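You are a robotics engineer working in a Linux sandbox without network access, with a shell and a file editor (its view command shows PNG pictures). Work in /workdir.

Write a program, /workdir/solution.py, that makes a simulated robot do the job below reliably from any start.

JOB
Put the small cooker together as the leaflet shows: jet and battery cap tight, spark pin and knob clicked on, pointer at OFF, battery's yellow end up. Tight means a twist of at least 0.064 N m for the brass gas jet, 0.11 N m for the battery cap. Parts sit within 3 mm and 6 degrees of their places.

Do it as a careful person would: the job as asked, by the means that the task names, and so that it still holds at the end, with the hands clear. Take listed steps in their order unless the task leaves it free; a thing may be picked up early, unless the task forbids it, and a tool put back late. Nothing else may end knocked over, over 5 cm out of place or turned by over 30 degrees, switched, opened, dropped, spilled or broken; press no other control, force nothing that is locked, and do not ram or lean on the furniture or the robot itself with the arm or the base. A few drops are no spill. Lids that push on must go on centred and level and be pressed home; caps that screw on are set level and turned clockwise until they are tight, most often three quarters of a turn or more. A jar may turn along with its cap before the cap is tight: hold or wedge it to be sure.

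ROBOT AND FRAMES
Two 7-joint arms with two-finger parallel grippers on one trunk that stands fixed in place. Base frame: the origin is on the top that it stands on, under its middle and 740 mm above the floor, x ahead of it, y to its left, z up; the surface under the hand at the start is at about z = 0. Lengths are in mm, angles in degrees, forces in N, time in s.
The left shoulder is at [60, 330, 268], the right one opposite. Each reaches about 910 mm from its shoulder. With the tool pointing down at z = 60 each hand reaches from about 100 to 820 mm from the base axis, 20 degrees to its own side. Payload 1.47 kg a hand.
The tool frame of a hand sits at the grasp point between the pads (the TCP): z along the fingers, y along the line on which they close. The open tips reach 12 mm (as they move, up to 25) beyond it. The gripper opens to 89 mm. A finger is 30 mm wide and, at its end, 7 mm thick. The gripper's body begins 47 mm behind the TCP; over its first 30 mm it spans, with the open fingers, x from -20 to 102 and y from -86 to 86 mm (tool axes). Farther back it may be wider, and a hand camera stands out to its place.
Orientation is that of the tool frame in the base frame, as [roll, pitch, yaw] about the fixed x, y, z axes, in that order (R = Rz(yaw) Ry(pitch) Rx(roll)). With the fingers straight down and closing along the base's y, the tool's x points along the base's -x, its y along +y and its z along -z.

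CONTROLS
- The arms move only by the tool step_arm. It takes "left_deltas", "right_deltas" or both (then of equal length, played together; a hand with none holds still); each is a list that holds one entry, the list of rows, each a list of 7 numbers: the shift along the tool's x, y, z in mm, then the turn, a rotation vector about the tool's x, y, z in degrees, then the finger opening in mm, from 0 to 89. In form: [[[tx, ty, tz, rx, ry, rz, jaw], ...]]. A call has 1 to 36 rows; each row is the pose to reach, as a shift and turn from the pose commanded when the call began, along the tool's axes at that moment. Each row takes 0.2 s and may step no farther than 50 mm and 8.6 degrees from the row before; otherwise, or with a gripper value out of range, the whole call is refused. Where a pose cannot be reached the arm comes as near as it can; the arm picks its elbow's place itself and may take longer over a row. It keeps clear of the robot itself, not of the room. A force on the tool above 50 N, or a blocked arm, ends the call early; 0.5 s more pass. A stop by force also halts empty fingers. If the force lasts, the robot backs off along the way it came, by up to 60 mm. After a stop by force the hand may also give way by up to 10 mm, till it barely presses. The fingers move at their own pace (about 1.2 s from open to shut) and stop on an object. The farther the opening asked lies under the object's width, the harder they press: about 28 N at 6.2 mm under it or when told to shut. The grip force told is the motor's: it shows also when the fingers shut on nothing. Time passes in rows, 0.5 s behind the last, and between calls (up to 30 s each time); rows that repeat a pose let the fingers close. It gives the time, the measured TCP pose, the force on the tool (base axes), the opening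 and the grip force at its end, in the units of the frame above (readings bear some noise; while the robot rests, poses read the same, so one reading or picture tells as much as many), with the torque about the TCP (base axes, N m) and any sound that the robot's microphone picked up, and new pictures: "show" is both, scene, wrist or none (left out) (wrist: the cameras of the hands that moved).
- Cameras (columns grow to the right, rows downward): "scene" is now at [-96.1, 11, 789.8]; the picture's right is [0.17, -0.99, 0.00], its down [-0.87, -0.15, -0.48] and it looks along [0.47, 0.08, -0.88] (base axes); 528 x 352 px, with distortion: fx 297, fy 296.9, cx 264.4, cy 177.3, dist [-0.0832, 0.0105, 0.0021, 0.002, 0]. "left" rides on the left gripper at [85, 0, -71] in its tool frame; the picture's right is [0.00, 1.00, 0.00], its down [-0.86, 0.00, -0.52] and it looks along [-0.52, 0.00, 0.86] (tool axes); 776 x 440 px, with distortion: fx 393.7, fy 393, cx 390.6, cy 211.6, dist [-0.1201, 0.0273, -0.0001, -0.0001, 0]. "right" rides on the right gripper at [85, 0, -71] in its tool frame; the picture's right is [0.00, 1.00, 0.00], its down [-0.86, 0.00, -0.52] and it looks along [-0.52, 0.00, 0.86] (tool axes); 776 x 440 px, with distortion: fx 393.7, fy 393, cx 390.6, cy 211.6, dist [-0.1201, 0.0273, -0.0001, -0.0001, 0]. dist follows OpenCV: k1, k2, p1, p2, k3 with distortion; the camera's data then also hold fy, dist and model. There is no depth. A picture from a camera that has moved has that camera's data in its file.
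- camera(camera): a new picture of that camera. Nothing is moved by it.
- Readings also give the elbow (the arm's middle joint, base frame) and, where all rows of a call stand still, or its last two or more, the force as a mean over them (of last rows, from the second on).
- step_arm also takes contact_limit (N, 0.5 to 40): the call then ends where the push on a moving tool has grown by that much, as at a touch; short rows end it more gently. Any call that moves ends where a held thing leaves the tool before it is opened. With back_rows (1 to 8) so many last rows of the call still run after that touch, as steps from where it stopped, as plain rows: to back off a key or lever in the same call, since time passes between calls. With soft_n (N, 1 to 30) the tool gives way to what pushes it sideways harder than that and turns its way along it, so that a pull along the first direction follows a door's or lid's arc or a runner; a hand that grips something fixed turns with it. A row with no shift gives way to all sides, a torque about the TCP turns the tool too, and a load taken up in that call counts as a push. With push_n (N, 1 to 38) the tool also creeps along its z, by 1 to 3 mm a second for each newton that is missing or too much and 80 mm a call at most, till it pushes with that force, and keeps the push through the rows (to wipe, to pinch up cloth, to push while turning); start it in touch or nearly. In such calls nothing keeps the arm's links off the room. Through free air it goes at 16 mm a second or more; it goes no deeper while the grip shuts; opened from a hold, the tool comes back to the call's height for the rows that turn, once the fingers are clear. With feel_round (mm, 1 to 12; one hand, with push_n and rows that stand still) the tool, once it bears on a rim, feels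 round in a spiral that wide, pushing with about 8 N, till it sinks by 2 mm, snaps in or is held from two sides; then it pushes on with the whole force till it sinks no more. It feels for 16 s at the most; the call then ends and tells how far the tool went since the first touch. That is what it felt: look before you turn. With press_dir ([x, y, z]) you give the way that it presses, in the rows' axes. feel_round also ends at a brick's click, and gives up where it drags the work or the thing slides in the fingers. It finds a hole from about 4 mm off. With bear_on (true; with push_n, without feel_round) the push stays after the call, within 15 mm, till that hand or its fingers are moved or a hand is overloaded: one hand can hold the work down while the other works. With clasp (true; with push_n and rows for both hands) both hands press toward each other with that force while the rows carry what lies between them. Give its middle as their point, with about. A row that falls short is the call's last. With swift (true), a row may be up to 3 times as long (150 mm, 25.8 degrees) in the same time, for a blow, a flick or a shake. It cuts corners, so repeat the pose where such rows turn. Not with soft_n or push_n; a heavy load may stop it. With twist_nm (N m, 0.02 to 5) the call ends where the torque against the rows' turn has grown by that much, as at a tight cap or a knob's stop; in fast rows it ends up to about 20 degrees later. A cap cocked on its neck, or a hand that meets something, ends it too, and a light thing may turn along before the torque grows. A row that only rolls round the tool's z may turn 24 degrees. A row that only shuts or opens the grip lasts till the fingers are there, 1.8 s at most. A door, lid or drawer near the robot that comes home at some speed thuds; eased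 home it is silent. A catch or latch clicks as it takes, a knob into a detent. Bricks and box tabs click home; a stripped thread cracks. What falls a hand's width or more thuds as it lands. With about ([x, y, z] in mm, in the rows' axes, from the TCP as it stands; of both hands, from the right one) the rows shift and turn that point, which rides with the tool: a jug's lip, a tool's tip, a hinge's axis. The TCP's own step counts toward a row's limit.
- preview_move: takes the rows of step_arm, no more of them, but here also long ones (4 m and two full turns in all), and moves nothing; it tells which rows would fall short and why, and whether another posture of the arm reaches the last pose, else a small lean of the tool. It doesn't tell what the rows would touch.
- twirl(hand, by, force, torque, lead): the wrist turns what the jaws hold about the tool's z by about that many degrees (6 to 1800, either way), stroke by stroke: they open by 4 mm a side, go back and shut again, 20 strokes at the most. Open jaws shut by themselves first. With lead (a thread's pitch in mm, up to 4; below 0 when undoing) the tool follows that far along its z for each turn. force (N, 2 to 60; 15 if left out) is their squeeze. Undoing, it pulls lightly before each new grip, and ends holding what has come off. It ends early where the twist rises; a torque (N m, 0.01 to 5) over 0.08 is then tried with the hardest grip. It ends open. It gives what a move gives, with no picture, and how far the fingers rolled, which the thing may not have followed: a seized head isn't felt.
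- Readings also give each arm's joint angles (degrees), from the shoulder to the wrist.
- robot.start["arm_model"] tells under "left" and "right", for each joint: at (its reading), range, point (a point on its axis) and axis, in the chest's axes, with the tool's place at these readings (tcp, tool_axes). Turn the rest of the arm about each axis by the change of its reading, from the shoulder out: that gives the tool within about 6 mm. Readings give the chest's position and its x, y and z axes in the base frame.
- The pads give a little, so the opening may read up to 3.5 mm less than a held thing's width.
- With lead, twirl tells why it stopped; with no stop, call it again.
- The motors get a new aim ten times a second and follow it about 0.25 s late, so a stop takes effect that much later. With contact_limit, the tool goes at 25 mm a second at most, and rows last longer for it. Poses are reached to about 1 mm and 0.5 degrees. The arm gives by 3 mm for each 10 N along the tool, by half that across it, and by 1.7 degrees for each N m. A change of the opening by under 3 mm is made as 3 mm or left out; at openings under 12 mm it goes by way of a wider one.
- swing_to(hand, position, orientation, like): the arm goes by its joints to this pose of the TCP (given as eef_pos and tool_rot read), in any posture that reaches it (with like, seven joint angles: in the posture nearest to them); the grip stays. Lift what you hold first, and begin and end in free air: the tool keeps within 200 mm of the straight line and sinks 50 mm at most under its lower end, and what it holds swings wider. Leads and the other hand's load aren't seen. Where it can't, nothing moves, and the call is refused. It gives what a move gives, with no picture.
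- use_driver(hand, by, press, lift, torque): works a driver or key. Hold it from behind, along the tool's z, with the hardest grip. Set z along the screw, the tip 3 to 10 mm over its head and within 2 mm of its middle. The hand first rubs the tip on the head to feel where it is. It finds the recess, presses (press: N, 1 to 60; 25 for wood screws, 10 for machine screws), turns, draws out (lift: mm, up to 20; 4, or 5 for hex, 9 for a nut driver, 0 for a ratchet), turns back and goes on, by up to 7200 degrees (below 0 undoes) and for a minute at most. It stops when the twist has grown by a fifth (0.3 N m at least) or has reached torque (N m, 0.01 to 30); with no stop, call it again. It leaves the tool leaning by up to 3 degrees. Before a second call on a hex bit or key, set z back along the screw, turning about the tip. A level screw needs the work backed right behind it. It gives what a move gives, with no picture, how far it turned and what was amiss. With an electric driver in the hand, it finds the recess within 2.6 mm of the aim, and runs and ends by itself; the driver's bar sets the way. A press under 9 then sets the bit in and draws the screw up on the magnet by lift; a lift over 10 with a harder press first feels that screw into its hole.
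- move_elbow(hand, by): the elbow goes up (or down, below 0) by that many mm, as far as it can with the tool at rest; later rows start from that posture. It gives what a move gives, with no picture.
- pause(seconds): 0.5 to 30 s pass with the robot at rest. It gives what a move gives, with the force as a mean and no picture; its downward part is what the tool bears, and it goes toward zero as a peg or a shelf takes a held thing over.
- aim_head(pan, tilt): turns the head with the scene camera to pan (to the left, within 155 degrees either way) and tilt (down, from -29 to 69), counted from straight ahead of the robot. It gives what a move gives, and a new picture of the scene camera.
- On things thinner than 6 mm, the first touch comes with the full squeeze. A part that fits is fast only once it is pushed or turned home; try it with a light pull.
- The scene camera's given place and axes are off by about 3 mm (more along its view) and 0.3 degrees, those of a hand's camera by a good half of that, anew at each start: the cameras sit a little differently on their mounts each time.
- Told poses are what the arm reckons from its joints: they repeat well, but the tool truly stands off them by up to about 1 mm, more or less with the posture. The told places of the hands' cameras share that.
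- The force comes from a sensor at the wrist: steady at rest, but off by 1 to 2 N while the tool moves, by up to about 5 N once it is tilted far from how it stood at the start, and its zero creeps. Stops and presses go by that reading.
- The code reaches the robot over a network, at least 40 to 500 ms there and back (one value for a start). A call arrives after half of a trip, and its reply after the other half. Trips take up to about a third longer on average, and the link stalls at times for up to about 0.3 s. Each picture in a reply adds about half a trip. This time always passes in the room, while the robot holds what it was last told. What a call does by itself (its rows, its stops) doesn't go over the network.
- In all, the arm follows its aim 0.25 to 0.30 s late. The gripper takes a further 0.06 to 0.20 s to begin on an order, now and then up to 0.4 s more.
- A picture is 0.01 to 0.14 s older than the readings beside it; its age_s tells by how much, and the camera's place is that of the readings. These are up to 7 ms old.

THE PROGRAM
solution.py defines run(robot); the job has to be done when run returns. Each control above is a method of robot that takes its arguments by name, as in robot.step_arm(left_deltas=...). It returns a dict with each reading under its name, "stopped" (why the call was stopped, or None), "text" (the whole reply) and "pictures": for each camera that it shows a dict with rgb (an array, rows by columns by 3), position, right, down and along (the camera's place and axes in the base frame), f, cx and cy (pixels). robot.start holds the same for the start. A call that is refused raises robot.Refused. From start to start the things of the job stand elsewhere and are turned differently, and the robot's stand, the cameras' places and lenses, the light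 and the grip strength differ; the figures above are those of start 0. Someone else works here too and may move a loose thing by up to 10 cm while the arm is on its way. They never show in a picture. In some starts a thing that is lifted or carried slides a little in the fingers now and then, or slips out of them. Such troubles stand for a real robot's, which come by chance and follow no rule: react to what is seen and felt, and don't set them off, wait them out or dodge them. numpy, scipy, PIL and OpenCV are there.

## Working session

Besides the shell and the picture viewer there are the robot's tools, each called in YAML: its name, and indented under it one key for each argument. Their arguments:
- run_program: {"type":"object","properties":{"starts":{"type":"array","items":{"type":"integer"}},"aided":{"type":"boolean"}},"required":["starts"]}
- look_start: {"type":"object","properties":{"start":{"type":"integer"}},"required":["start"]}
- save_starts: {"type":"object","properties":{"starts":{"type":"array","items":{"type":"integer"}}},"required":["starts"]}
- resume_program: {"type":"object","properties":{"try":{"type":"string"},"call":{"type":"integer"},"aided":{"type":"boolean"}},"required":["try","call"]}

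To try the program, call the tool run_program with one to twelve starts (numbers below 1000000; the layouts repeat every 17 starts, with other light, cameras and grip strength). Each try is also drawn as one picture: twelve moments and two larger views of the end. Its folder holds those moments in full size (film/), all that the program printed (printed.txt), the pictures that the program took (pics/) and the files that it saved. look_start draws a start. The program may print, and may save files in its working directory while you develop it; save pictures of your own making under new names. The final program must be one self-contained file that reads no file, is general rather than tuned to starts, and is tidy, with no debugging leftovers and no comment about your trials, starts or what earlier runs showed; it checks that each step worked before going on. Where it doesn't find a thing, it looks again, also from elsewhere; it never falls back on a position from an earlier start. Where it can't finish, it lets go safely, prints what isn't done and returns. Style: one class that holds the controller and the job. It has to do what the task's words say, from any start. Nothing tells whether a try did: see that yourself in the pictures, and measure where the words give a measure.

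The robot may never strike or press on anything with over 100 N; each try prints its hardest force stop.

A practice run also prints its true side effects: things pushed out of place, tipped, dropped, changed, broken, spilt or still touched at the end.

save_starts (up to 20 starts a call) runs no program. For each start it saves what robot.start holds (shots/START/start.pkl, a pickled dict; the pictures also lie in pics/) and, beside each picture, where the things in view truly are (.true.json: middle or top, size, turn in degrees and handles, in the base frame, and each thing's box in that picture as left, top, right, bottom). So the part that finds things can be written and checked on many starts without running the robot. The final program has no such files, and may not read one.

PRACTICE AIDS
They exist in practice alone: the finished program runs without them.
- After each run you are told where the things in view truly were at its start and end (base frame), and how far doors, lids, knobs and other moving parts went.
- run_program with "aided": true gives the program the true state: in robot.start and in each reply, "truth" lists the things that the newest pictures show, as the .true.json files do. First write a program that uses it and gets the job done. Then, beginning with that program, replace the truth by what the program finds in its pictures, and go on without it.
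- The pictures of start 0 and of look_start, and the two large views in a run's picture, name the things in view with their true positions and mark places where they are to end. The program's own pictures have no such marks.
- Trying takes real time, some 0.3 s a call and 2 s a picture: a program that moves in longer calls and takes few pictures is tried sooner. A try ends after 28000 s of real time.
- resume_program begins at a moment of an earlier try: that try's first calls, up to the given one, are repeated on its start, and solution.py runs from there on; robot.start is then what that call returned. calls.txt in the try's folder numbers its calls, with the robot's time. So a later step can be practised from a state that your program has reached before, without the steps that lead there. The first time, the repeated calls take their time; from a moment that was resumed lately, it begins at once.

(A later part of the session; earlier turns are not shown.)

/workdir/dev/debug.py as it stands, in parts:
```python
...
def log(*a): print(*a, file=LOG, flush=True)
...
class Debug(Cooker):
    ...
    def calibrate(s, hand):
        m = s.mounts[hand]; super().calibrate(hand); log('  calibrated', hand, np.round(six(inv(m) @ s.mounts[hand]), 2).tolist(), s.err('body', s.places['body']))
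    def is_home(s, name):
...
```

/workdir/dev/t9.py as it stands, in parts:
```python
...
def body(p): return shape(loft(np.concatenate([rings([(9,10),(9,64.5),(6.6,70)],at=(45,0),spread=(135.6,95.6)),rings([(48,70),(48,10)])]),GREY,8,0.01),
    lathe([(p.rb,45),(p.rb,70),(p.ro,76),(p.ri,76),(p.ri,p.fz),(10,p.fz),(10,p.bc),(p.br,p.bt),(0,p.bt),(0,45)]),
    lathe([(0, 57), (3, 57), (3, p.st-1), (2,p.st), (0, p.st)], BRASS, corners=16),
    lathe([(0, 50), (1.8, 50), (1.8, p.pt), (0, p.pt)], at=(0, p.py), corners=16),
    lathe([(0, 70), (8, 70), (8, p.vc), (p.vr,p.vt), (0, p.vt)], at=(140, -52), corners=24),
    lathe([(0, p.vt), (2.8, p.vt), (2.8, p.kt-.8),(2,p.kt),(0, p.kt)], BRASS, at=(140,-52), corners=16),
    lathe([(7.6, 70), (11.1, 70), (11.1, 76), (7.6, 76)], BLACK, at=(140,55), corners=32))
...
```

run_program:
  starts: [0,1,2,3,4,6,7,8,9,10,11,12]
  aided: true

```text
start 0: the program ran to its end; ended at 739 s after 398 calls; force stops 0; side effects: none; picture: runs/033_start0/film.png
truly, at the start (base frame, mm): small cooker body middle [281.0, 82.0, 45.0], turned -87.0 degrees; burner cup middle [225.0, 508.0, 25.0], turned -27.0 degrees; drip ring middle [380.0, -249.0, 10.0], turned -102.0 degrees; brass flame ring middle [222.0, 401.0, 14.0], turned 79.0 degrees; burner crown middle [238.0, 327.0, 13.0], turned -92.0 degrees; round pot stand middle [387.0, 403.0, 29.0], turned -92.0 degrees; knob collar middle [223.0, -148.0, 9.0], turned -176.0 degrees; ignition battery middle [400.0, -371.0, 29.0], turned -102.0 degrees; brass gas jet middle [263.0, -341.0, 14.0], turned 78.0 degrees; spark pin middle [331.0, -356.0, 26.0], turned 78.0 degrees; flame knob middle [235.0, -259.0, 18.0], turned -52.0 degrees; battery cap middle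 [200.0, -328.0, 17.0], turned 78.0 degrees; fittings tray middle [320.0, -267.0, 9.0], turned -102.0 degrees; leaflet middle [622.0, 71.0, 133.0], turned -87.0 degrees
truly, at the end (base frame, mm): small cooker body middle [282.0, 82.0, 45.0], turned -87.0 degrees; burner cup middle [279.0, 139.0, 71.0], turned -129.0 degrees; drip ring middle [279.0, 139.0, 76.0], turned -40.0 degrees; brass flame ring middle [280.0, 139.0, 94.0], turned 36.0 degrees; burner crown middle [280.0, 139.0, 105.0], turned -30.0 degrees; round pot stand middle [279.0, 139.0, 95.0], turned -177.0 degrees; knob collar middle [234.0, -2.0, 75.0], turned 172.0 degrees; spark pin middle [316.0, 142.0, 72.0], turned -156.0 degrees; flame knob middle [234.0, -3.0, 93.0], turned -87.0 degrees; battery cap middle [341.0, 3.0, 83.0], turned 84.0 degrees; burner tray middle [341.0, 405.0, 7.0], turned -92.0 degrees; fittings tray middle [320.0, -267.0, 9.0], turned -102.0 degrees
slid spark pin [ 1.3 -0.3 -2.5] 1
spark pin tries 1 felt 1
slid drip ring [ 0.1 -1.6  3.9] 1
knob tries 1 felt 1
done 11 calls 398 real 1097

start 1: the program ran to its end; ended at 872 s after 608 calls; force stops 0; side effects: none; picture: runs/033_start1/film.png
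truly, at the start (base frame, mm): small cooker body middle [282.0, 131.0, 45.0], turned -84.0 degrees; burner cup middle [161.0, 584.0, 21.0], turned -49.0 degrees; drip ring middle [334.0, -160.0, 10.0], turned -87.0 degrees; brass flame ring middle [181.0, 435.0, 14.0], turned 69.0 degrees; burner crown middle [203.0, 358.0, 13.0], turned -90.0 degrees; round pot stand middle [348.0, 440.0, 29.0], turned -90.0 degrees; knob collar middle [195.0, -115.0, 9.0], turned -81.0 degrees; ignition battery middle [385.0, -272.0, 29.0], turned -87.0 degrees; spark pin middle [315.0, -276.0, 26.0], turned 93.0 degrees; flame knob middle [196.0, -206.0, 18.0], turned -37.0 degrees; battery cap middle [180.0, -282.0, 17.0], turned 93.0 degrees; leaflet middle [576.0, 82.0, 133.0], turned -89.0 degrees; fittings tray middle [281.0, -192.0, 9.0], turned -87.0 degrees; burner tray middle [303.0, 440.0, 7.0], turned -90.0 degrees
truly, at the end (base frame, mm): small cooker body middle [282.0, 131.0, 45.0], turned -84.0 degrees; burner cup middle [277.0, 188.0, 71.0], turned -58.0 degrees; drip ring middle [277.0, 188.0, 76.0], turned -112.0 degrees; brass flame ring middle [277.0, 189.0, 94.0], turned 30.0 degrees; burner crown middle [277.0, 189.0, 105.0], turned -130.0 degrees; round pot stand middle [348.0, 440.0, 29.0], turned -90.0 degrees; knob collar middle [238.0, 44.0, 75.0], turned -30.0 degrees; spark pin middle [313.0, 192.0, 72.0], turned -154.0 degrees; flame knob middle [238.0, 44.0, 93.0], turned -84.0 degrees; battery cap middle [180.0, -282.0, 17.0], turned 93.0 degrees; burner tray middle [303.0, 440.0, 7.0], turned -90.0 degrees; fittings tray middle [281.0, -192.0, 9.0], turned -87.0 degrees; leaflet middle [576.0, 82.0, 133.0], turned -89.0 degrees
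solution.py:1312: RuntimeWarning: invalid value encountered in arccos
  log('   #%d t%.0f %s %s' % (s.n, o['t'], h[0], k[:5]), np.array(o[h + '_eef_pos']), 'yaw%.0f tilt%.0f' % (bearing(-R[:, 0]), np.degrees(np.arccos(-R[2, 2]))), 'F', np.array(o[h + '_force']), 'Tz%.2f w%.1f' % (o[h + '_ft_torque'][2], o[h + '_width']),
jet tries 1 felt 1
drip ring tries 1 felt 1
knob tries 2 felt 1
Stopped: the battery cap would not go into its place. Not done: battery cap, pot stand.
done 9 calls 608 real 1102

start 2: the program ran to its end; ended at 812 s after 433 calls; force stops 0; side effects: none; picture: runs/033_start2/film.png
truly, at the start (base frame, mm): small cooker body middle [303.0, 30.0, 45.0], turned -12.0 degrees; burner cup middle [146.0, 473.0, 21.0], turned 136.0 degrees; drip ring middle [408.0, -260.0, 10.0], turned -90.0 degrees; brass flame ring middle [235.0, 361.0, 14.0], turned -80.0 degrees; burner crown middle [247.0, 288.0, 13.0], turned -80.0 degrees; round pot stand middle [376.0, 393.0, 29.0], turned -80.0 degrees; knob collar middle [232.0, -213.0, 9.0], turned 165.0 degrees; ignition battery middle [453.0, -375.0, 29.0], turned -90.0 degrees; brass gas jet middle [313.0, -375.0, 14.0], turned 90.0 degrees; spark pin middle [383.0, -375.0, 26.0], turned 90.0 degrees; flame knob middle [238.0, -297.0, 18.0], turned -106.0 degrees; battery cap middle [248.0, -375.0, 17.0], turned 90.0 degrees; fittings tray middle [353.0, -290.0, 9.0], turned -90.0 degrees; leaflet middle [627.0, 60.0, 133.0], turned -91.0 degrees; burner tray middle [332.0, 386.0, 7.0], turned -80.0 degrees
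truly, at the end (base frame, mm): small cooker body middle [302.0, 30.0, 45.0], turned -12.0 degrees; burner cup middle [246.0, 41.0, 71.0], turned -70.0 degrees; drip ring middle [246.0, 41.0, 76.0], turned -12.0 degrees; brass flame ring middle [246.0, 40.0, 94.0], turned -152.0 degrees; burner crown middle [246.0, 41.0, 105.0], turned -92.0 degrees; round pot stand middle [246.0, 41.0, 95.0], turned 168.0 degrees; knob collar middle [373.0, -38.0, 75.0], turned -177.0 degrees; spark pin middle [254.0, 78.0, 72.0], turned 124.0 degrees; flame knob middle [372.0, -38.0, 93.0], turned -12.0 degrees; battery cap middle [394.0, 66.0, 83.0], turned -12.0 degrees; burner tray middle [332.0, 386.0, 7.0], turned -80.0 degrees; fittings tray middle [353.0, -290.0, 9.0], turned -90.0 degrees
spark pin tries 1 felt 1
slid drip ring [-0.1  1.   3. ] 1
solution.py:1312: RuntimeWarning: invalid value encountered in arccos
  log('   #%d t%.0f %s %s' % (s.n, o['t'], h[0], k[:5]), np.array(o[h + '_eef_pos']), 'yaw%.0f tilt%.0f' % (bearing(-R[:, 0]), np.degrees(np.arccos(-R[2, 2]))), 'F', np.array(o[h + '_force']), 'Tz%.2f w%.1f' % (o[h + '_ft_torque'][2], o[h + '_width']),
knob tries 1 felt 1
battery cap tries 3 felt 0
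done 11 calls 433 real 1132

start 3: the program ran to its end; ended at 579 s after 330 calls; force stops 0; side effects: none; picture: runs/033_start3/film.png
truly, at the start (base frame, mm): small cooker body middle [285.0, -123.0, 45.0], turned -93.0 degrees; burner cup middle [132.0, 210.0, 21.0], turned 166.0 degrees; drip ring middle [385.0, -427.0, 10.0], turned -96.0 degrees; brass flame ring middle [218.0, 339.0, 12.0], turned 40.0 degrees; burner crown middle [253.0, 108.0, 13.0], turned -90.0 degrees; round pot stand middle [398.0, 190.0, 29.0], turned -90.0 degrees; knob collar middle [250.0, -372.0, 9.0], turned -96.0 degrees; ignition battery middle [419.0, -546.0, 29.0], turned -96.0 degrees; brass gas jet middle [279.0, -533.0, 14.0], turned 84.0 degrees; spark pin middle [349.0, -540.0, 26.0], turned 84.0 degrees; flame knob middle [242.0, -454.0, 18.0], turned -46.0 degrees; battery cap middle [215.0, -527.0, 17.0], turned 84.0 degrees; leaflet middle [616.0, -114.0, 133.0], turned -90.0 degrees; fittings tray middle [327.0, -452.0, 9.0], turned -96.0 degrees; burner tray middle [353.0, 190.0, 7.0], turned -90.0 degrees
truly, at the end (base frame, mm): small cooker body middle [285.0, -123.0, 45.0], turned -93.0 degrees; burner cup middle [132.0, 210.0, 21.0], turned 166.0 degrees; drip ring middle [385.0, -427.0, 10.0], turned -96.0 degrees; brass flame ring middle [218.0, 339.0, 12.0], turned 40.0 degrees; burner crown middle [253.0, 108.0, 13.0], turned -90.0 degrees; round pot stand middle [398.0, 190.0, 29.0], turned -90.0 degrees; knob collar middle [250.0, -372.0, 9.0], turned -96.0 degrees; ignition battery middle [419.0, -546.0, 29.0], turned -96.0 degrees; brass gas jet middle [289.0, -66.0, 66.0], turned -123.0 degrees; spark pin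 middle [349.0, -540.0, 26.0], turned 84.0 degrees; flame knob middle [242.0, -454.0, 18.0], turned -46.0 degrees; battery cap middle [215.0, -527.0, 17.0], turned 84.0 degrees; fittings tray middle [327.0, -452.0, 9.0], turned -96.0 degrees; burner tray middle [353.0, 190.0, 7.0], turned -90.0 degrees; leaflet middle [627.0, -113.0, 133.0], turned -92.0 degrees
jet tries 3 felt 0
Stopped: the spark pin would not go into its place. Not done: spark pin, burner cup, drip ring, flame ring, crown, collar, knob, battery, battery cap, pot stand.
done 1 calls 330 real 723

start 4: the program ran to its end; ended at 887 s after 385 calls; force stops 0; side effects: none; picture: runs/033_start4/film.png
truly, at the start (base frame, mm): small cooker body middle [320.0, 66.0, 45.0], turned -93.0 degrees; burner cup middle [84.0, 458.0, 21.0], turned -104.0 degrees; drip ring middle [408.0, -210.0, 10.0], turned -90.0 degrees; brass flame ring middle [255.0, 412.0, 14.0], turned 26.0 degrees; burner crown middle [253.0, 308.0, 13.0], turned -90.0 degrees; round pot stand middle [398.0, 390.0, 29.0], turned -90.0 degrees; knob collar middle [289.0, -166.0, 9.0], turned -113.0 degrees; ignition battery middle [453.0, -325.0, 29.0], turned -90.0 degrees; brass gas jet middle [313.0, -325.0, 14.0], turned 90.0 degrees; spark pin middle [383.0, -325.0, 26.0], turned 90.0 degrees; flame knob middle [268.0, -250.0, 18.0], turned -40.0 degrees; battery cap middle [248.0, -325.0, 17.0], turned 90.0 degrees; leaflet middle [621.0, 118.0, 133.0], turned -91.0 degrees; fittings tray middle [353.0, -240.0, 9.0], turned -90.0 degrees; burner tray middle [353.0, 390.0, 7.0], turned -90.0 degrees
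truly, at the end (base frame, mm): small cooker body middle [320.0, 65.0, 45.0], turned -93.0 degrees; burner cup middle [323.0, 123.0, 71.0], turned 133.0 degrees; drip ring middle [323.0, 122.0, 76.0], turned -48.0 degrees; brass flame ring middle [323.0, 122.0, 94.0], turned -51.0 degrees; burner crown middle [323.0, 122.0, 105.0], turned -168.0 degrees; round pot stand middle [323.0, 122.0, 95.0], turned -93.0 degrees; knob collar middle [264.0, -14.0, 75.0], turned -83.0 degrees; spark pin middle [360.0, 121.0, 72.0], turned -165.0 degrees; flame knob middle [264.0, -15.0, 93.0], turned -93.0 degrees; battery cap middle [371.0, -20.0, 83.0], turned 48.0 degrees; burner tray middle [353.0, 390.0, 7.0], turned -90.0 degrees; fittings tray middle [353.0, -240.0, 9.0], turned -90.0 degrees
done 11 calls 385 real 1158

start 6: the program ran to its end; ended at 925 s after 638 calls; force stops 0; side effects: none; picture: runs/033_start6/film.png
truly, at the start (base frame, mm): small cooker body middle [262.0, 134.0, 45.0], turned -170.0 degrees; drip ring middle [408.0, -110.0, 10.0], turned -90.0 degrees; brass flame ring middle [253.0, 482.0, 14.0], turned -90.0 degrees; burner crown middle [253.0, 408.0, 13.0], turned -90.0 degrees; round pot stand middle [398.0, 490.0, 29.0], turned -90.0 degrees; knob collar middle [242.0, -74.0, 9.0], turned -1.0 degrees; ignition battery middle [453.0, -225.0, 29.0], turned -90.0 degrees; brass gas jet middle [313.0, -225.0, 14.0], turned 90.0 degrees; spark pin middle [383.0, -225.0, 26.0], turned 90.0 degrees; flame knob middle [283.0, -152.0, 18.0], turned 39.0 degrees; battery cap middle [248.0, -225.0, 17.0], turned 90.0 degrees; fittings tray middle [353.0, -140.0, 9.0], turned -90.0 degrees; burner tray middle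 [353.0, 490.0, 7.0], turned -90.0 degrees; leaflet middle [618.0, 185.0, 133.0], turned -90.0 degrees
truly, at the end (base frame, mm): small cooker body middle [262.0, 134.0, 45.0], turned -170.0 degrees; burner cup middle [318.0, 144.0, 71.0], turned 53.0 degrees; drip ring middle [319.0, 144.0, 76.0], turned -80.0 degrees; brass flame ring middle [319.0, 144.0, 94.0], turned -170.0 degrees; burner crown middle [319.0, 144.0, 105.0], turned -95.0 degrees; round pot stand middle [398.0, 490.0, 29.0], turned -90.0 degrees; knob collar middle [171.0, 170.0, 75.0], turned 10.0 degrees; ignition battery middle [453.0, -225.0, 29.0], turned -90.0 degrees; spark pin middle [325.0, 107.0, 72.0], turned 171.0 degrees; flame knob middle [340.0, -213.0, 18.0], turned 30.0 degrees; battery cap middle [248.0, -225.0, 17.0], turned 90.0 degrees; burner tray middle [353.0, 490.0, 7.0], turned -90.0 degrees; fittings tray middle [353.0, -140.0, 9.0], turned -90.0 degrees
slid jet [ 0.2  0.5 -2.9] 0
slid spark pin [ 1.1  0.2 -2.8] 1
spark pin tries 1 felt 1
slid collar [ 0.1  0.6 -2.8] 1
Stopped: the knob would not go into its place. Not done: knob, battery, battery cap, pot stand.
done 7 calls 638 real 1232

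start 7: the program ran to its end; ended at 1083 s after 627 calls; force stops 0; side effects: none; picture: runs/033_start7/film.png
truly, at the start (base frame, mm): small cooker body middle [261.0, 97.0, 45.0], turned -173.0 degrees; burner cup middle [155.0, 509.0, 21.0], turned 98.0 degrees; drip ring middle [402.0, -216.0, 10.0], turned -96.0 degrees; brass flame ring middle [253.0, 382.0, 14.0], turned -90.0 degrees; burner crown middle [253.0, 308.0, 13.0], turned -90.0 degrees; round pot stand middle [398.0, 390.0, 29.0], turned -90.0 degrees; knob collar middle [236.0, -148.0, 9.0], turned 135.0 degrees; ignition battery middle [435.0, -335.0, 29.0], turned -96.0 degrees; spark pin middle [366.0, -328.0, 26.0], turned 84.0 degrees; flame knob middle [260.0, -229.0, 18.0], turned -30.0 degrees; battery cap middle [232.0, -315.0, 17.0], turned 84.0 degrees; fittings tray middle [345.0, -241.0, 9.0], turned -96.0 degrees; leaflet middle [618.0, 85.0, 133.0], turned -90.0 degrees; burner tray middle [353.0, 390.0, 7.0], turned -90.0 degrees
truly, at the end (base frame, mm): small cooker body middle [261.0, 96.0, 45.0], turned -173.0 degrees; burner cup middle [319.0, 104.0, 71.0], turned -15.0 degrees; drip ring middle [319.0, 105.0, 76.0], turned -73.0 degrees; brass flame ring middle [319.0, 104.0, 94.0], turned -22.0 degrees; burner crown middle [319.0, 104.0, 105.0], turned -100.0 degrees; round pot stand middle [319.0, 104.0, 95.0], turned -173.0 degrees; knob collar middle [173.0, 137.0, 75.0], turned 127.0 degrees; spark pin middle [323.0, 66.0, 72.0], turned -153.0 degrees; flame knob middle [173.0, 137.0, 93.0], turned -172.0 degrees; battery cap middle [187.0, 31.0, 83.0], turned -3.0 degrees; burner tray middle [353.0, 390.0, 7.0], turned -90.0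 degrees; fittings tray middle [345.0, -241.0, 9.0], turned -96.0 degrees; leaflet middle [618.0, 85.0, 133.0], turned -90.0 degrees
spark pin tries 1 felt 1
drip ring tries 2 felt 0
crown tries 2 felt 0
slid knob [0.3 0.4 5.1] 1
slid knob [ 0.3 -0.1  2.8] 1
knob tries 4 felt 1
battery tries 1 felt 1
battery cap tries 4 felt 0
done 11 calls 627 real 1454

start 8: the program ran to its end; ended at 755 s after 550 calls; force stops 0; side effects: none; picture: runs/033_start8/film.png
truly, at the start (base frame, mm): small cooker body middle [215.0, 16.0, 45.0], turned -86.0 degrees; drip ring middle [332.0, -280.0, 10.0], turned -89.0 degrees; brass flame ring middle [180.0, 342.0, 14.0], turned 150.0 degrees; burner crown middle [200.0, 265.0, 13.0], turned -90.0 degrees; round pot stand middle [344.0, 348.0, 29.0], turned -90.0 degrees; knob collar middle [192.0, -240.0, 9.0], turned -89.0 degrees; ignition battery middle [379.0, -395.0, 29.0], turned -89.0 degrees; brass gas jet middle [239.0, -396.0, 14.0], turned 91.0 degrees; spark pin middle [309.0, -396.0, 26.0], turned 91.0 degrees; flame knob middle [223.0, -306.0, 18.0], turned 100.0 degrees; leaflet middle [570.0, -36.0, 133.0], turned -88.0 degrees; fittings tray middle [278.0, -311.0, 9.0], turned -89.0 degrees; burner tray middle [299.0, 348.0, 7.0], turned -90.0 degrees
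truly, at the end (base frame, mm): small cooker body middle [215.0, 16.0, 45.0], turned -86.0 degrees; burner cup middle [212.0, 74.0, 71.0], turned -40.0 degrees; drip ring middle [212.0, 74.0, 76.0], turned -86.0 degrees; brass flame ring middle [180.0, 342.0, 14.0], turned 150.0 degrees; burner crown middle [200.0, 265.0, 13.0], turned -90.0 degrees; round pot stand middle [344.0, 348.0, 29.0], turned -90.0 degrees; knob collar middle [192.0, -240.0, 9.0], turned -89.0 degrees; ignition battery middle [379.0, -395.0, 29.0], turned -89.0 degrees; spark pin middle [249.0, 76.0, 72.0], turned -67.0 degrees; flame knob middle [223.0, -306.0, 18.0], turned 100.0 degrees; battery cap middle [174.0, -397.0, 17.0], turned 91.0 degrees; fittings tray middle [278.0, -311.0, 9.0], turned -89.0 degrees; burner tray middle [299.0, 348.0, 7.0], turned -90.0 degrees
spark pin tries 1 felt 1
Stopped: the flame ring would not go into its place. Not done: flame ring, crown, collar, knob, battery, battery cap, pot stand.
done 4 calls 550 real 913

start 9: the program ran to its end; ended at 724 s after 389 calls; force stops 0; side effects: none; picture: runs/033_start9/film.png
truly, at the start (base frame, mm): small cooker body middle [307.0, 177.0, 45.0], turned -7.0 degrees; burner cup middle [62.0, 579.0, 21.0], turned -17.0 degrees; drip ring middle [387.0, -126.0, 10.0], turned -104.0 degrees; brass flame ring middle [106.0, 497.0, 10.0], turned -90.0 degrees; burner crown middle [253.0, 408.0, 13.0], turned -90.0 degrees; round pot stand middle [398.0, 490.0, 29.0], turned -90.0 degrees; knob collar middle [244.0, -54.0, 9.0], turned -149.0 degrees; ignition battery middle [402.0, -249.0, 29.0], turned -104.0 degrees; flame knob middle [251.0, -136.0, 18.0], turned -54.0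 degrees; battery cap middle [204.0, -199.0, 17.0], turned 76.0 degrees; burner tray middle [353.0, 490.0, 7.0], turned -90.0 degrees; fittings tray middle [326.0, -142.0, 9.0], turned -104.0 degrees; leaflet middle [619.0, 225.0, 133.0], turned -90.0 degrees
truly, at the end (base frame, mm): small cooker body middle [307.0, 177.0, 45.0], turned -7.0 degrees; burner cup middle [251.0, 184.0, 71.0], turned -84.0 degrees; drip ring middle [249.0, 183.0, 76.0], turned -155.0 degrees; brass flame ring middle [251.0, 183.0, 94.0], turned 128.0 degrees; burner crown middle [251.0, 183.0, 105.0], turned -112.0 degrees; round pot stand middle [249.0, 183.0, 95.0], turned -98.0 degrees; knob collar middle [383.0, 115.0, 75.0], turned -141.0 degrees; spark pin middle [255.0, 221.0, 72.0], turned -167.0 degrees; flame knob middle [382.0, 115.0, 93.0], turned -7.0 degrees; battery cap middle [396.0, 221.0, 83.0], turned -180.0 degrees; burner tray middle [353.0, 490.0, 7.0], turned -90.0 degrees; leaflet middle [619.0, 225.0, 133.0], turned -90.0 degrees; fittings tray middle [326.0, -142.0, 9.0], turned -104.0 degrees
spark pin tries 1 felt 1
drip ring tries 3 felt 1
solution.py:1312: RuntimeWarning: invalid value encountered in arccos
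  log('   #%d t%.0f %s %s' % (s.n, o['t'], h[0], k[:5]), np.array(o[h + '_eef_pos']), 'yaw%.0f tilt%.0f' % (bearing(-R[:, 0]), np.degrees(np.arccos(-R[2, 2]))), 'F', np.array(o[h + '_force']), 'Tz%.2f w%.1f' % (o[h + '_ft_torque'][2], o[h + '_width']),
done 11 calls 389 real 1058

start 10: the program ran to its end; ended at 827 s after 542 calls; force stops 0; side effects: none; picture: runs/033_start10/film.png
truly, at the start (base frame, mm): small cooker body middle [308.0, -127.0, 45.0], turned 22.0 degrees; burner cup middle [253.0, 268.0, 25.0], turned -90.0 degrees; drip ring middle [372.0, -394.0, 10.0], turned 74.0 degrees; brass flame ring middle [87.0, 200.0, 10.0], turned 180.0 degrees; burner crown middle [253.0, 108.0, 13.0], turned -90.0 degrees; round pot stand middle [398.0, 190.0, 29.0], turned -90.0 degrees; knob collar middle [231.0, -370.0, 9.0], turned 102.0 degrees; ignition battery middle [448.0, -531.0, 29.0], turned -92.0 degrees; brass gas jet middle [308.0, -527.0, 14.0], turned 88.0 degrees; spark pin middle [378.0, -529.0, 26.0], turned 88.0 degrees; flame knob middle [224.0, -450.0, 18.0], turned 49.0 degrees; battery cap middle [243.0, -525.0, 17.0], turned 88.0 degrees; leaflet middle [618.0, -115.0, 133.0], turned -90.0 degrees; burner tray middle [353.0, 190.0, 7.0], turned -90.0 degrees
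truly, at the end (base frame, mm): small cooker body middle [307.0, -127.0, 45.0], turned 22.0 degrees; burner cup middle [254.0, -149.0, 71.0], turned -113.0 degrees; drip ring middle [255.0, -148.0, 76.0], turned 86.0 degrees; brass flame ring middle [87.0, 200.0, 10.0], turned 180.0 degrees; burner crown middle [253.0, 108.0, 13.0], turned -90.0 degrees; round pot stand middle [398.0, 190.0, 29.0], turned -90.0 degrees; knob collar middle [231.0, -370.0, 9.0], turned 102.0 degrees; ignition battery middle [448.0, -531.0, 29.0], turned -92.0 degrees; brass gas jet middle [254.0, -149.0, 66.0], turned -63.0 degrees; spark pin middle [240.0, -114.0, 72.0], turned -160.0 degrees; flame knob middle [224.0, -450.0, 18.0], turned 49.0 degrees; battery cap middle [243.0, -525.0, 17.0], turned 88.0 degrees; fittings tray middle [350.0, -443.0, 9.0], turned -92.0 degrees; leaflet middle [611.0, 795.0, 133.0], turned -90.0 degrees
jet tries 1 felt 1
spark pin tries 1 felt 1
slid drip ring [ 0.7 -1.3  3. ] 1
slid drip ring [ 0.6 -1.1  4.5] 1
drip ring tries 2 felt 0
Stopped: the flame ring would not go into its place. Not done: flame ring, crown, collar, knob, battery, battery cap, pot stand.
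done 4 calls 542 real 1016

start 11: the program ran to its end; ended at 245 s after 151 calls; force stops 0; side effects: none; picture: runs/033_start11/film.png
truly, at the start (base frame, mm): small cooker body middle [315.0, -132.0, 45.0], turned -89.0 degrees; burner cup middle [132.0, 184.0, 21.0], turned -163.0 degrees; drip ring middle [412.0, -417.0, 10.0], turned -103.0 degrees; brass flame ring middle [230.0, 289.0, 15.0], turned -102.0 degrees; burner crown middle [253.0, 108.0, 13.0], turned -90.0 degrees; round pot stand middle [398.0, 190.0, 29.0], turned -90.0 degrees; knob collar middle [259.0, -381.0, 9.0], turned -94.0 degrees; ignition battery middle [432.0, -551.0, 29.0], turned -94.0 degrees; brass gas jet middle [293.0, -541.0, 14.0], turned 86.0 degrees; spark pin middle [362.0, -546.0, 26.0], turned 86.0 degrees; flame knob middle [279.0, -467.0, 18.0], turned -168.0 degrees; battery cap middle [228.0, -536.0, 17.0], turned 86.0 degrees; leaflet middle [628.0, -103.0, 133.0], turned -89.0 degrees; burner tray middle [353.0, 190.0, 7.0], turned -90.0 degrees
truly, at the end (base frame, mm): small cooker body middle [315.0, -132.0, 45.0], turned -89.0 degrees; burner cup middle [132.0, 184.0, 21.0], turned -163.0 degrees; drip ring middle [412.0, -417.0, 10.0], turned -103.0 degrees; brass flame ring middle [230.0, 289.0, 15.0], turned -102.0 degrees; burner crown middle [253.0, 108.0, 13.0], turned -90.0 degrees; round pot stand middle [398.0, 190.0, 29.0], turned -90.0 degrees; knob collar middle [259.0, -381.0, 9.0], turned -94.0 degrees; ignition battery middle [432.0, -551.0, 29.0], turned -94.0 degrees; brass gas jet middle [293.0, -541.0, 14.0], turned 86.0 degrees; spark pin middle [362.0, -546.0, 26.0], turned 86.0 degrees; flame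 knob middle [279.0, -467.0, 18.0], turned -168.0 degrees; battery cap middle [228.0, -536.0, 17.0], turned 86.0 degrees; fittings tray middle [339.0, -459.0, 9.0], turned -94.0 degrees; burner tray middle [353.0, 190.0, 7.0], turned -90.0 degrees
Stopped: the jet would not go into its place. Not done: jet, spark pin, burner cup, drip ring, flame ring, crown, collar, knob, battery, battery cap, pot stand.
done 0 calls 151 real 358

start 12: the program ran to its end; ended at 994 s after 475 calls; force stops 0; side effects: none; picture: runs/033_start12/film.png
truly, at the start (base frame, mm): small cooker body middle [248.0, 85.0, 45.0], turned -171.0 degrees; burner cup middle [113.0, 455.0, 21.0], turned -172.0 degrees; drip ring middle [358.0, -210.0, 10.0], turned -90.0 degrees; brass flame ring middle [197.0, 398.0, 14.0], turned -90.0 degrees; round pot stand middle [342.0, 405.0, 29.0], turned -90.0 degrees; knob collar middle [182.0, -160.0, 9.0], turned 24.0 degrees; ignition battery middle [403.0, -325.0, 29.0], turned -90.0 degrees; brass gas jet middle [263.0, -325.0, 14.0], turned 90.0 degrees; spark pin middle [333.0, -325.0, 26.0], turned 90.0 degrees; flame knob middle [218.0, -250.0, 18.0], turned -40.0 degrees; battery cap middle [198.0, -325.0, 17.0], turned 90.0 degrees; fittings tray middle [303.0, -240.0, 9.0], turned -90.0 degrees; leaflet middle [571.0, 72.0, 133.0], turned -92.0 degrees; burner tray middle [297.0, 405.0, 7.0], turned -90.0 degrees
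truly, at the end (base frame, mm): small cooker body middle [248.0, 85.0, 45.0], turned -171.0 degrees; burner cup middle [306.0, 94.0, 71.0], turned 71.0 degrees; drip ring middle [304.0, 93.0, 76.0], turned -35.0 degrees; brass flame ring middle [306.0, 93.0, 94.0], turned -171.0 degrees; burner crown middle [306.0, 93.0, 105.0], turned -83.0 degrees; round pot stand middle [305.0, 93.0, 95.0], turned -171.0 degrees; knob collar middle [159.0, 123.0, 75.0], turned 92.0 degrees; spark pin middle [311.0, 57.0, 72.0], turned -148.0 degrees; flame knob middle [158.0, 123.0, 93.0], turned -171.0 degrees; burner tray middle [297.0, 405.0, 7.0], turned -90.0 degrees; fittings tray middle [303.0, -240.0, 9.0], turned -90.0 degrees; leaflet middle [571.0, 72.0, 133.0], turned -92.0 degrees
solution.py:1312: RuntimeWarning: invalid value encountered in arccos
  log('   #%d t%.0f %s %s' % (s.n, o['t'], h[0], k[:5]), np.array(o[h + '_eef_pos']), 'yaw%.0f tilt%.0f' % (bearing(-R[:, 0]), np.degrees(np.arccos(-R[2, 2]))), 'F', np.array(o[h + '_force']), 'Tz%.2f w%.1f' % (o[h + '_ft_torque'][2], o[h + '_width']),
jet tries 1 felt 1
spark pin tries 1 felt 1
slid drip ring [ 0.5 -2.2  2.8] 1
slid flame ring [0.  0.1 3.9] 0
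crown tries 2 felt 0
battery cap tries 2 felt 0
done 11 calls 475 real 1387
```

```bash
cd /workdir/dev; cat > lg <<'E'
#!/bin/bash
# lg RUN START "step" [maxlines] [all]
f=/workdir/runs/$(printf %03d $((10#$1)))_start$2/log.txt
awk -v s="STEP $3 call" '/^STEP/{p=index($0,s)==1} p' $f | { if [ -z "$5" ]; then grep -v "^   #.*[^P] *$\|see body.*True\|  seat" ; else cat; fi; } | sed 's/ommanded pose now lies.*got//; s/truetilt/tt/; s/  */ /g; s/yaw-\?0\.0 //g; s/tilt0\.0 //' | cut -c1-170 | head -${4:-40}
E
chmod +x lg; grep -h table ../runs/033_start{3,10,11}/log.txt; ./lg 33 11 jet 30 all; ./lg 33 3 "spark pin" 12;  ./lg 33 3 jet 30
```

```text
  table -780.6379718187952 548 523.3921775150668
  table -774.7713124335426 548 523.6669706856744
  table -773.5317691853927 548 521.5779193061626
STEP jet call 76 real 190
 plan jet margin 0.8 ('right', array([-0., 0., 28.]), 'cost 81') 0.3s
 #77 t140 r swing [ 290.7 -540.7 167.6] yaw-4 tilt0 F [ 0.2 0.2 -0.4] Tz0.01 w88.8 [-44 -27 1 153 1 54 141]
 #78 t142 r step_ [ 290.9 -540.8 167.7] yaw-4 tilt0 F [ 0.3 0.2 -0.3] Tz0.01 w50.0 
 #79 look
 see jet 0.69 True [ 290.4 -540.5 3.9] yaw25.2 err [-2.6 0.5 -0.1] yaw-0.8 tt 0 [79]
 #80 t144 r step_ [ 290.4 -540.4 86.8] yaw-5 tilt0 F [ 0.2 0.2 -0.1] Tz0.00 w24.0 
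 #81 look
 see jet 0.67 True [ 290.6 -540.4 2.5] yaw26.4 err [-2.4 0.6 -1.5] yaw0.4 tt 0 [79, 81]
 #82 t147 r step_ [ 290.5 -540.2 30.3] yaw-4 tilt0 F [ 0.1 0.3 -0.1] Tz0.01 w24.0 {'contact_limit': 6} 
 #83 look
 see jet 0.66 True [ 291.9 -540.6 -0.3] yaw26.4 err [-1.1 0.4 -4.3] yaw0.4 tt 0 [79, 81, 83]
 #84 t149 r step_ [ 290.8 -540.5 29. ] yaw-4 tilt0 F [0.3 0.4 0.2] Tz0.00 w24.0 {'contact_limit': 6} STOP 
 grip jet False
 #85 t150 r step_ [ 290.8 -540.6 29.1] yaw-4 tilt0 F [0.1 0.1 0. ] Tz-0.01 w24.0 
 #86 t151 r step_ [ 290.8 -540.6 49.7] yaw-4 tilt0 F [ 0.2 0. -0.3] Tz0.00 w24.0 
 #87 t153 r step_ [ 290.5 -540.4 189.3] yaw-4 tilt0 F [ 0.2 -0.1 -0.4] Tz-0.01 w24.0 
 plan jet margin 2.3 ('right', array([-0., 0., 28.]), 'cost 74') 0.3s
 #88 t154 r swing [ 292.2 -540.5 167.8] yaw-4 tilt0 F [ 0.2 0.2 -0.1] Tz0.01 w24.0 [-44 -27 2 153 1 54 141]
 #89 t156 r step_ [ 292.2 -540.4 167.8] yaw-4 tilt0 F [ 0.3 0.2 -0.2] Tz0.01 w50.0 
 #90 look
 see jet 0.70 True [ 291.9 -540.6 -0.4] yaw25.6 err [-1.1 0.4 -4.4] yaw-0.4 tt 0 [90]
 #91 t158 r step_ [ 291.6 -540.6 86.9] yaw-4 tilt0 F [ 0.2 0.2 -0.1] Tz0.01 w24.0 
 #92 look
 see jet 0.71 True [ 292.1 -540.7 -0.5] yaw26.7 err [-0.9 0.3 -4.5] yaw0.7 tt 0 [90, 92]
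 #93 t162 r step_ [ 292. -540.4 29.1] yaw-3 tilt0 F [0.3 0.1 0.3] Tz0.01 w24.0 {'contact_limit': 6} STOP 
 grip jet False
 #94 t163 r step_ [ 292. -540.4 29.1] yaw-3 tilt0 F [0.3 0.2 0. ] Tz0.01 w24.0 
 #95 t164 r step_ [ 292. -540.5 49.2] yaw-3 tilt0 F [ 0.1 0.3 -0.3] Tz0.00 w24.0 
 #96 t166 r step_ [ 292.3 -540.8 190. ] yaw-3 tilt0 F [ 0.2 0.3 -0.4] Tz0.00 w24.0 
STEP spark pin call 256 real 632
 plan spark pin margin 0.8 ('right', array([-11.5, 0. , 35.9]), 'cost 2928') 0.1s
 see spark pin 0.32 True [532.6 -63.9 0. ] err [183.6 476.1 -4. ] tt 0 [259]
 see spark pin 0.33 True [535.6 -64.1 0.1] err [186.6 475.9 -3.9] tt 0 [259, 261]
 grip spark pin False
 plan spark pin margin 2.3 ('right', array([-11.5, 0. , 35.9]), 'cost 2943') 0.1s
 see spark pin 0.36 True [536.7 -63.8 0. ] err [187.7 476.2 -4. ] tt 0 [269]
 see spark pin 0.35 True [537. -63.7 0.1] err [188. 476.3 -3.9] tt 0 [269, 271]
 grip spark pin False
 plan spark pin margin 3.8 ('right', array([-11.5, 0. , 35.9]), 'cost 2948') 0.1s
 see spark pin 0.34 True [537.7 -63.4 0. ] err [188.7 476.6 -4. ] tt 0 [278]
 see spark pin 0.34 True [538.2 -63.3 0.1] err [189.2 476.7 -3.9] tt 0 [278, 280]
STEP jet call 203 real 435
 plan jet margin 0.8 ('right', array([-0., 0., 28.]), 'cost 86') 0.4s
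 see jet 0.68 True [ 280. -533.9 4. ] yaw23.9 err [ 1. -0.9 -0. ] yaw-0.1 tt 0 [206]
 see jet 0.69 True [ 280.1 -533.9 3.9] yaw23.7 err [ 1.1 -0.9 -0.1] yaw-0.3 tt 0 [206, 208]
 see jet 0.34 False [ 280.1 -533.9 3.9] yaw23.8 err [-53.9 -10.9 -0.1] yaw-4.2 tt 0 [206, 208, 210]
 see jet 0.70 True [ 335.3 -524.5 4.1] yaw27.7 err [ 1.3 -1.5 0.1] yaw-0.3 tt 0 [210]
 grip jet False
 plan jet margin 0.8 ('right', array([-0., 0., 28.]), 'cost 73') 0.4s
 see jet 0.68 True [ 334.9 -524.1 4. ] yaw25.8 err [ 0.9 -1.1 0. ] yaw-2.2 tt 0 [216]
 see jet 0.65 True [ 335.1 -524.1 3.8] yaw26.6 err [ 1.1 -1.1 -0.2] yaw-1.4 tt 0 [216, 218]
 grip jet False
 plan jet margin 2.3 ('right', array([ 5., 0., 28.]), 'cost 116') 0.4s
 see jet 0.72 True [ 335.1 -524.3 4. ] yaw27.1 err [ 1.1 -1.3 -0. ] yaw-0.9 tt 0 [225]
 see jet 0.71 True [ 335.1 -524.1 4.1] yaw27.0 err [ 1.1 -1.1 0.1] yaw-1.0 tt 0 [225, 227]
 see jet 0.71 True [ 335.1 -524. 3.9] yaw27.3 err [ 1.1 -1. -0.1] yaw-0.7 tt 0 [225, 227, 229]
 grip jet True
 held jet [ 4.8 0. 28. ] was [ 4.9 0. 28. ] lean [ 0. -0. -0.] err [ 0.5 0.5 -0.1] yaw-0.5 tt 0 [55 56 57 42 31]
 held jet [ 4.8 0. 28. ] was [ 4.8 0. 28. ] lean [ 0. -0. -0.] err [ 0.6 1.1 -0.2] yaw-0.5 tt 0 [57 56 56 43 31]
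 enter jet True foot 59.7 calls 1
 see jet 0.63 True [289.3 -65.1 57.1] yaw-1.4 err [0.3 0.9 0.1] yaw1.6 tt 0 [256]
 home jet True [ 0.5 -0.1 -0.2 -0. -0. 92.3]
```

```bash
cd /workdir/dev; grep -h "calibrated" ../runs/033_start{0,1,2,3,4,6,7,8,9,10,11,12}/log.txt | cut -c1-100 | sed 's/  calibrated//;s/truetilt 0//' | paste - -; grep -v "^   #.*step_\|look" ../runs/033_start11/log.txt | sed -n 10,42p | cut -c1-150 | sed 's/  */ /g'; grep "see spark pin" ../runs/033_start3/log.txt | head -30 | cut -c1-100 | awk '{print $4,$5,$6,$7,$8,$9}' | tr '\n' ';'
```

```text
 right [1.66, 1.21, -1.26, 0.05, 0.13, 0.05] err [1.  0.6 0. ] yaw-0.3 	 left [1.31, -0.2, -0.42, 0.06, 0.15, 0.08] err [0.7 1.2 0. ] yaw-0.3 
 right [1.05, 2.82, 1.89, 0.22, 0.03, -0.01] err [0.  0.5 0. ] yaw-0.3 	 left [-1.2, -2.08, 0.34, 0.02, 0.05, 0.05] err [0.1 0.2 0. ] yaw-0.1 
 right [1.31, -0.57, -2.02, -0.08, 0.03, -0.0] err [-0.6 -0.5  0. ] yaw0.2 	 left [2.21, -0.88, -1.84, -0.05, -0.12, -0.11] err [-0.6  0.   0. ] yaw0.2 
 right [0.59, 1.36, 3.61, 0.1, 0.17, 0.08] err [1.8 0.7 0. ] yaw-0.8 	 left [1.53, 0.03, 0.27, -0.28, 0.02, -0.01] err [1.2 0.1 0. ] yaw-0.5 
 right [0.44, 1.16, -1.94, 0.1, 0.1, 0.06] err [-0.9 -0.6  0. ] yaw0.5 	 left [0.37, -0.65, 2.05, 0.18, -0.1, -0.07] err [-0.4 -0.2  0. ] yaw0.3 
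 right [3.53, -1.61, 1.62, -0.17, 0.25, 0.11] err [-0.3 -0.8  0. ] yaw0.5 	 left [-1.94, 2.24, 4.27, -0.16, -0.12, -0.04] err [-0.4  0.3  0. ] yaw0.4 
 right [-0.78, -1.98, -4.52, 0.24, 0.0, 0.03] err [0.2 0.  0. ] yaw0.5 	 left [2.64, -1.35, 4.1, -0.09, 0.21, 0.09] err [ 0.4 -0.4  0. ] yaw0.3 
 right [0.98, 0.31, 2.29, -0.1, 0.02, 0.01] err [0.6 0.7 0. ] yaw-0.5 	 left [4.2, -1.48, 0.06, -0.11, -0.01, -0.08] err [0.7 0.7 0. ] yaw-0.4 
 right [0.35, 1.84, 3.5, 0.03, -0.12, -0.08] err [ 0.8 -0.5  0. ] yaw-0.2 	 left [0.78, 1.44, 2.87, 0.02, 0.13, 0.07] err [ 0.3 -0.   0. ] yaw-0.2 
 right [0.26, 0.25, -3.03, -0.23, -0.09, -0.07] err [-0.5  0.3  0. ] yaw0.0 	 left [0.08, -1.21, 1.0, -0.02, -0.09, -0.05] err [-0.5  0.6  0. ] yaw-0.0 
 right [0.42, -2.64, -0.7, -0.2, 0.04, 0.02] err [ 0.4 -0.6  0. ] yaw0.3 	 left [-0.71, -1.76, -4.71, -0.11, 0.1, 0.08] err [ 0.5 -0.7  0. ] yaw0.3 
 right [0.01, 0.99, -0.41, -0.12, 0.03, 0.02] err [0.8 0.8 0. ] yaw0.2 	 left [-1.48, 1.66, 0.95, -0.15, 0.11, 0.09] err [0.6 0.1 0. ] yaw-0.1 
 #24 t42 r swing [ 262.5 -106.4 316.1] yaw-25 tilt31 F [-0.2 -0.2 0. ] Tz-0.02 w88.8 [ 39 -23 -9 126 22 94 -126]
 see body 0.58 True [313.9 -75.8 -5.5] yaw-89.1 tilt0.0 err [-0.1 -1.2 -5.5] yaw-0.1 truetilt 0 [3, 6, 9, 12, 16, 19, 23, 26]
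 #27 t48 r swing [314. -75.7 150.4] yaw0 tilt0 F [ 0.3 0. -0.2] Tz0.00 w88.8 [ 43 -15 2 146 1 49 -136]
 #30 t52 r swing [314.1 -75.8 149.9] yaw-90 tilt0 F [ 0.2 -0.1 -0.2] Tz0.00 w88.8 [ 42 -15 3 146 1 49 -46]
 #33 t56 r swing [313.7 -75.6 149.8] yaw-180 tilt0 F [ 0.3 0. -0.2] Tz0.00 w88.8 [ 43 -15 2 146 1 49 44]
 #36 t60 r swing [314.3 -76.1 150.5] yaw90 tilt0 F [ 0.1 0. -0.2] Tz0.01 w88.8 [ 40 -15 5 146 2 49 134]
 #39 t63 r swing [314. -76.1 260. ] yaw105 tilt0 F [ 0.1 0.1 -0.3] Tz0.00 w88.8 [ 41 -23 3 134 2 69 119]
 #42 t68 r swing [313.9 -75.6 259.7] yaw-135 tilt0 F [ 0.2 0. -0.3] Tz0.00 w88.8 [ 47 -22 -2 134 -1 69 1]
 #45 t72 r swing [314. -75.6 260.2] yaw-15 tilt0 F [ 0.2 0. -0.3] Tz0.00 w88.8 [ 45 -23 0 134 0 69 -120]
 calibrated right [0.42, -2.64, -0.7, -0.2, 0.04, 0.02] err [ 0.4 -0.6 0. ] yaw0.3 truetilt 0
 #48 t76 r swing [ 299.7 -380.3 299.7] yaw-90 tilt0 F [ 0.1 0.5 -0.2] Tz0.00 w88.8 [ -11 -47 -1 143 0 84 -101]
 #49 t78 l swing [313.9 -75.9 149.7] yaw-12 tilt0 F [-0.1 0. -0.2] Tz0.00 w88.8 [ 67 7 -9 122 1 51 -135]
 #52 t82 l swing [314.2 -75.2 150.4] yaw78 tilt0 F [0.3 0.3 0.1] Tz0.00 w88.8 [ 69 7 -11 122 2 51 -45]
 #55 t86 l swing [314.9 -75.1 149.8] yaw168 tilt0 F [-0.1 0.1 0. ] Tz0.00 w88.8 [ 71 7 -14 122 2 51 44]
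 #58 t90 l swing [314.4 -75.6 149.8] yaw-102 tilt0 F [0.1 0.1 0.2] Tz0.00 w88.8 [ 68 7 -10 122 2 51 135]
 #61 t94 l swing [314.6 -74.9 260. ] yaw-117 tilt0 F [-0.1 0.1 0.1] Tz0.00 w88.8 [110 1 -52 111 1 68 120]
 #64 t98 l swing [314.5 -74.6 259.9] yaw123 tilt0 F [-0.1 0.3 0.3] Tz0.00 w88.8 [101 1 -44 111 0 68 1]
 #67 t103 l swing [314.5 -75.3 259.5] yaw3 tilt0 F [-0.1 -0.3 0.2] Tz0.00 w88.8 [ 94 1 -36 111 0 68 -120]
 TRAVEL True left [ 120. 1. -62. 111. 1. 68. -120.] [ 94. 1. -36. 111. 0. 68. -120.]
 calibrated left [-0.71, -1.76, -4.71, -0.11, 0.1, 0.08] err [ 0.5 -0.7 0. ] yaw0.3 truetilt 0
 see tray 0.75 True [ 340.6 -459.3 -2.1] yaw85.9 tilt0.0 [3, 6, 9, 12, 16, 19, 23, 26]
 see other tray 0.65 True [351.6 189.6 -1.8] yaw90.2 tilt0.0 [3, 6, 9, 12, 16, 19, 23, 26]
 see pot stand 0.48 True [397.3 190.3 1.7] yaw0.1 tilt0.0 err [-0.7 0.3 -2.3] yaw0.1 truetilt 0 [3, 6, 9, 12, 16, 19, 23, 26]
 see drip ring 0.55 True [ 405.9 -418.9 4.3] yaw0.0 tilt0.0 err [-6.1 -1.9 0.3] yaw-0.0 truetilt 0 [3, 6, 9, 12, 16, 19, 23, 26]
 see collar 0.69 True [ 256.6 -382.2 2.7] yaw0.0 tilt0.0 err [-2.4 -1.2 -1.3] yaw-0.0 truetilt 0 [3, 6, 9, 12, 16, 19, 23, 26]
 see flame ring 0.46 True [229.3 289. 3.8] yaw0.0 tilt3.3 err [-0.2 -0.3 0.8] yaw-0.0 truetilt 4 [3, 6, 9, 12, 16, 19, 23, 26]
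 see burner cup 0.64 True [132.2 183.7 -1.3] yaw-0.0 tilt0.0 err [ 0.2 -0.3 -1.3] yaw-0.0 truetilt 0 [3, 6, 9, 12, 16, 19, 23, 26]
 see knob 0.48 True [ 276.4 -467. 2.6] yaw-79.4 tilt0.0 err [-2.6 -0. -1.4] yaw-1.4 truetilt 0 [3, 6, 9, 12, 16, 19, 23, 26]
 see battery cap 0.61 True [ 225.6 -535.7 3.2] yaw-0.0 tilt0.0 err [-2.4 0.3 -0.8] yaw-0.0 truetilt 0 [3, 6, 9, 12, 16, 19, 23, 26]
 see crown 0.62 True [253.6 108. 2.6] yaw0.0 tilt0.0 err [ 0.6 0. -1.4] yaw0.0 truetilt 0 [3, 6, 9, 12, 16, 19, 23, 26]
 see battery 0.35 False [ 429.5 -550.2 3. ] yaw-0.0 tilt0.0 err [-2.5 0.8 -1. ] yaw-0.0 truetilt 0 [3, 6, 9, 12, 16, 19, 23, 26]
 see battery 0.20 False [ 299.6 -527.4 3.7] yaw-0.0 tilt0.0 err [-132.4 23.6 -0.3] yaw0.0 truetilt 0 [3, 6, 9, 12, 16, 19, 23, 26]
 see battery 0.12 False [ 427.7 -541.1 4.3] yaw-0.0 tilt0.0 err [-4.3 9.9 0.3] yaw0.0 truetilt 0 [3, 6, 9, 12, 16, 19, 23, 26]
0.23 False [ 346.5 -538.2 4.1];0.12 False [202.4 -39.7 69.9] yaw0.0;0.12 False [202.2 -27. 70.1] yaw-0.0;0.34 True [523.6 -58.7 -0. ];0.32 True [532.6 -63.9 0. ];0.33 True [535.6 -64.1 0.1] yaw0.0;0.36 True [536.7 -63.8 0. ];0.35 True [537. -63.7 0.1] yaw-0.0;0.34 True [537.7 -63.4 0. ];0.34 True [538.2 -63.3 0.1] yaw-0.0;0.35 True [539.1 -63.3 0. ];0.34 True [539.3 -63.2 0.1] yaw-0.0;0.36 True [540.4 -62.8 0. ];0.33 True [540.6 -62.7 0.1] yaw-0.0;0.35 True [541.2 -62.6 0. ];0.34 True [541.8 -62.4 0.1] yaw-0.0;0.34 True [542.8 -61.9 0. ];0.33 True [543.1 -62. 0.1] yaw-0.0;0.34 True [543.2 -61.5 -0. ];0.31 True [543.6 -61.5 0.1] yaw-0.0;
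```

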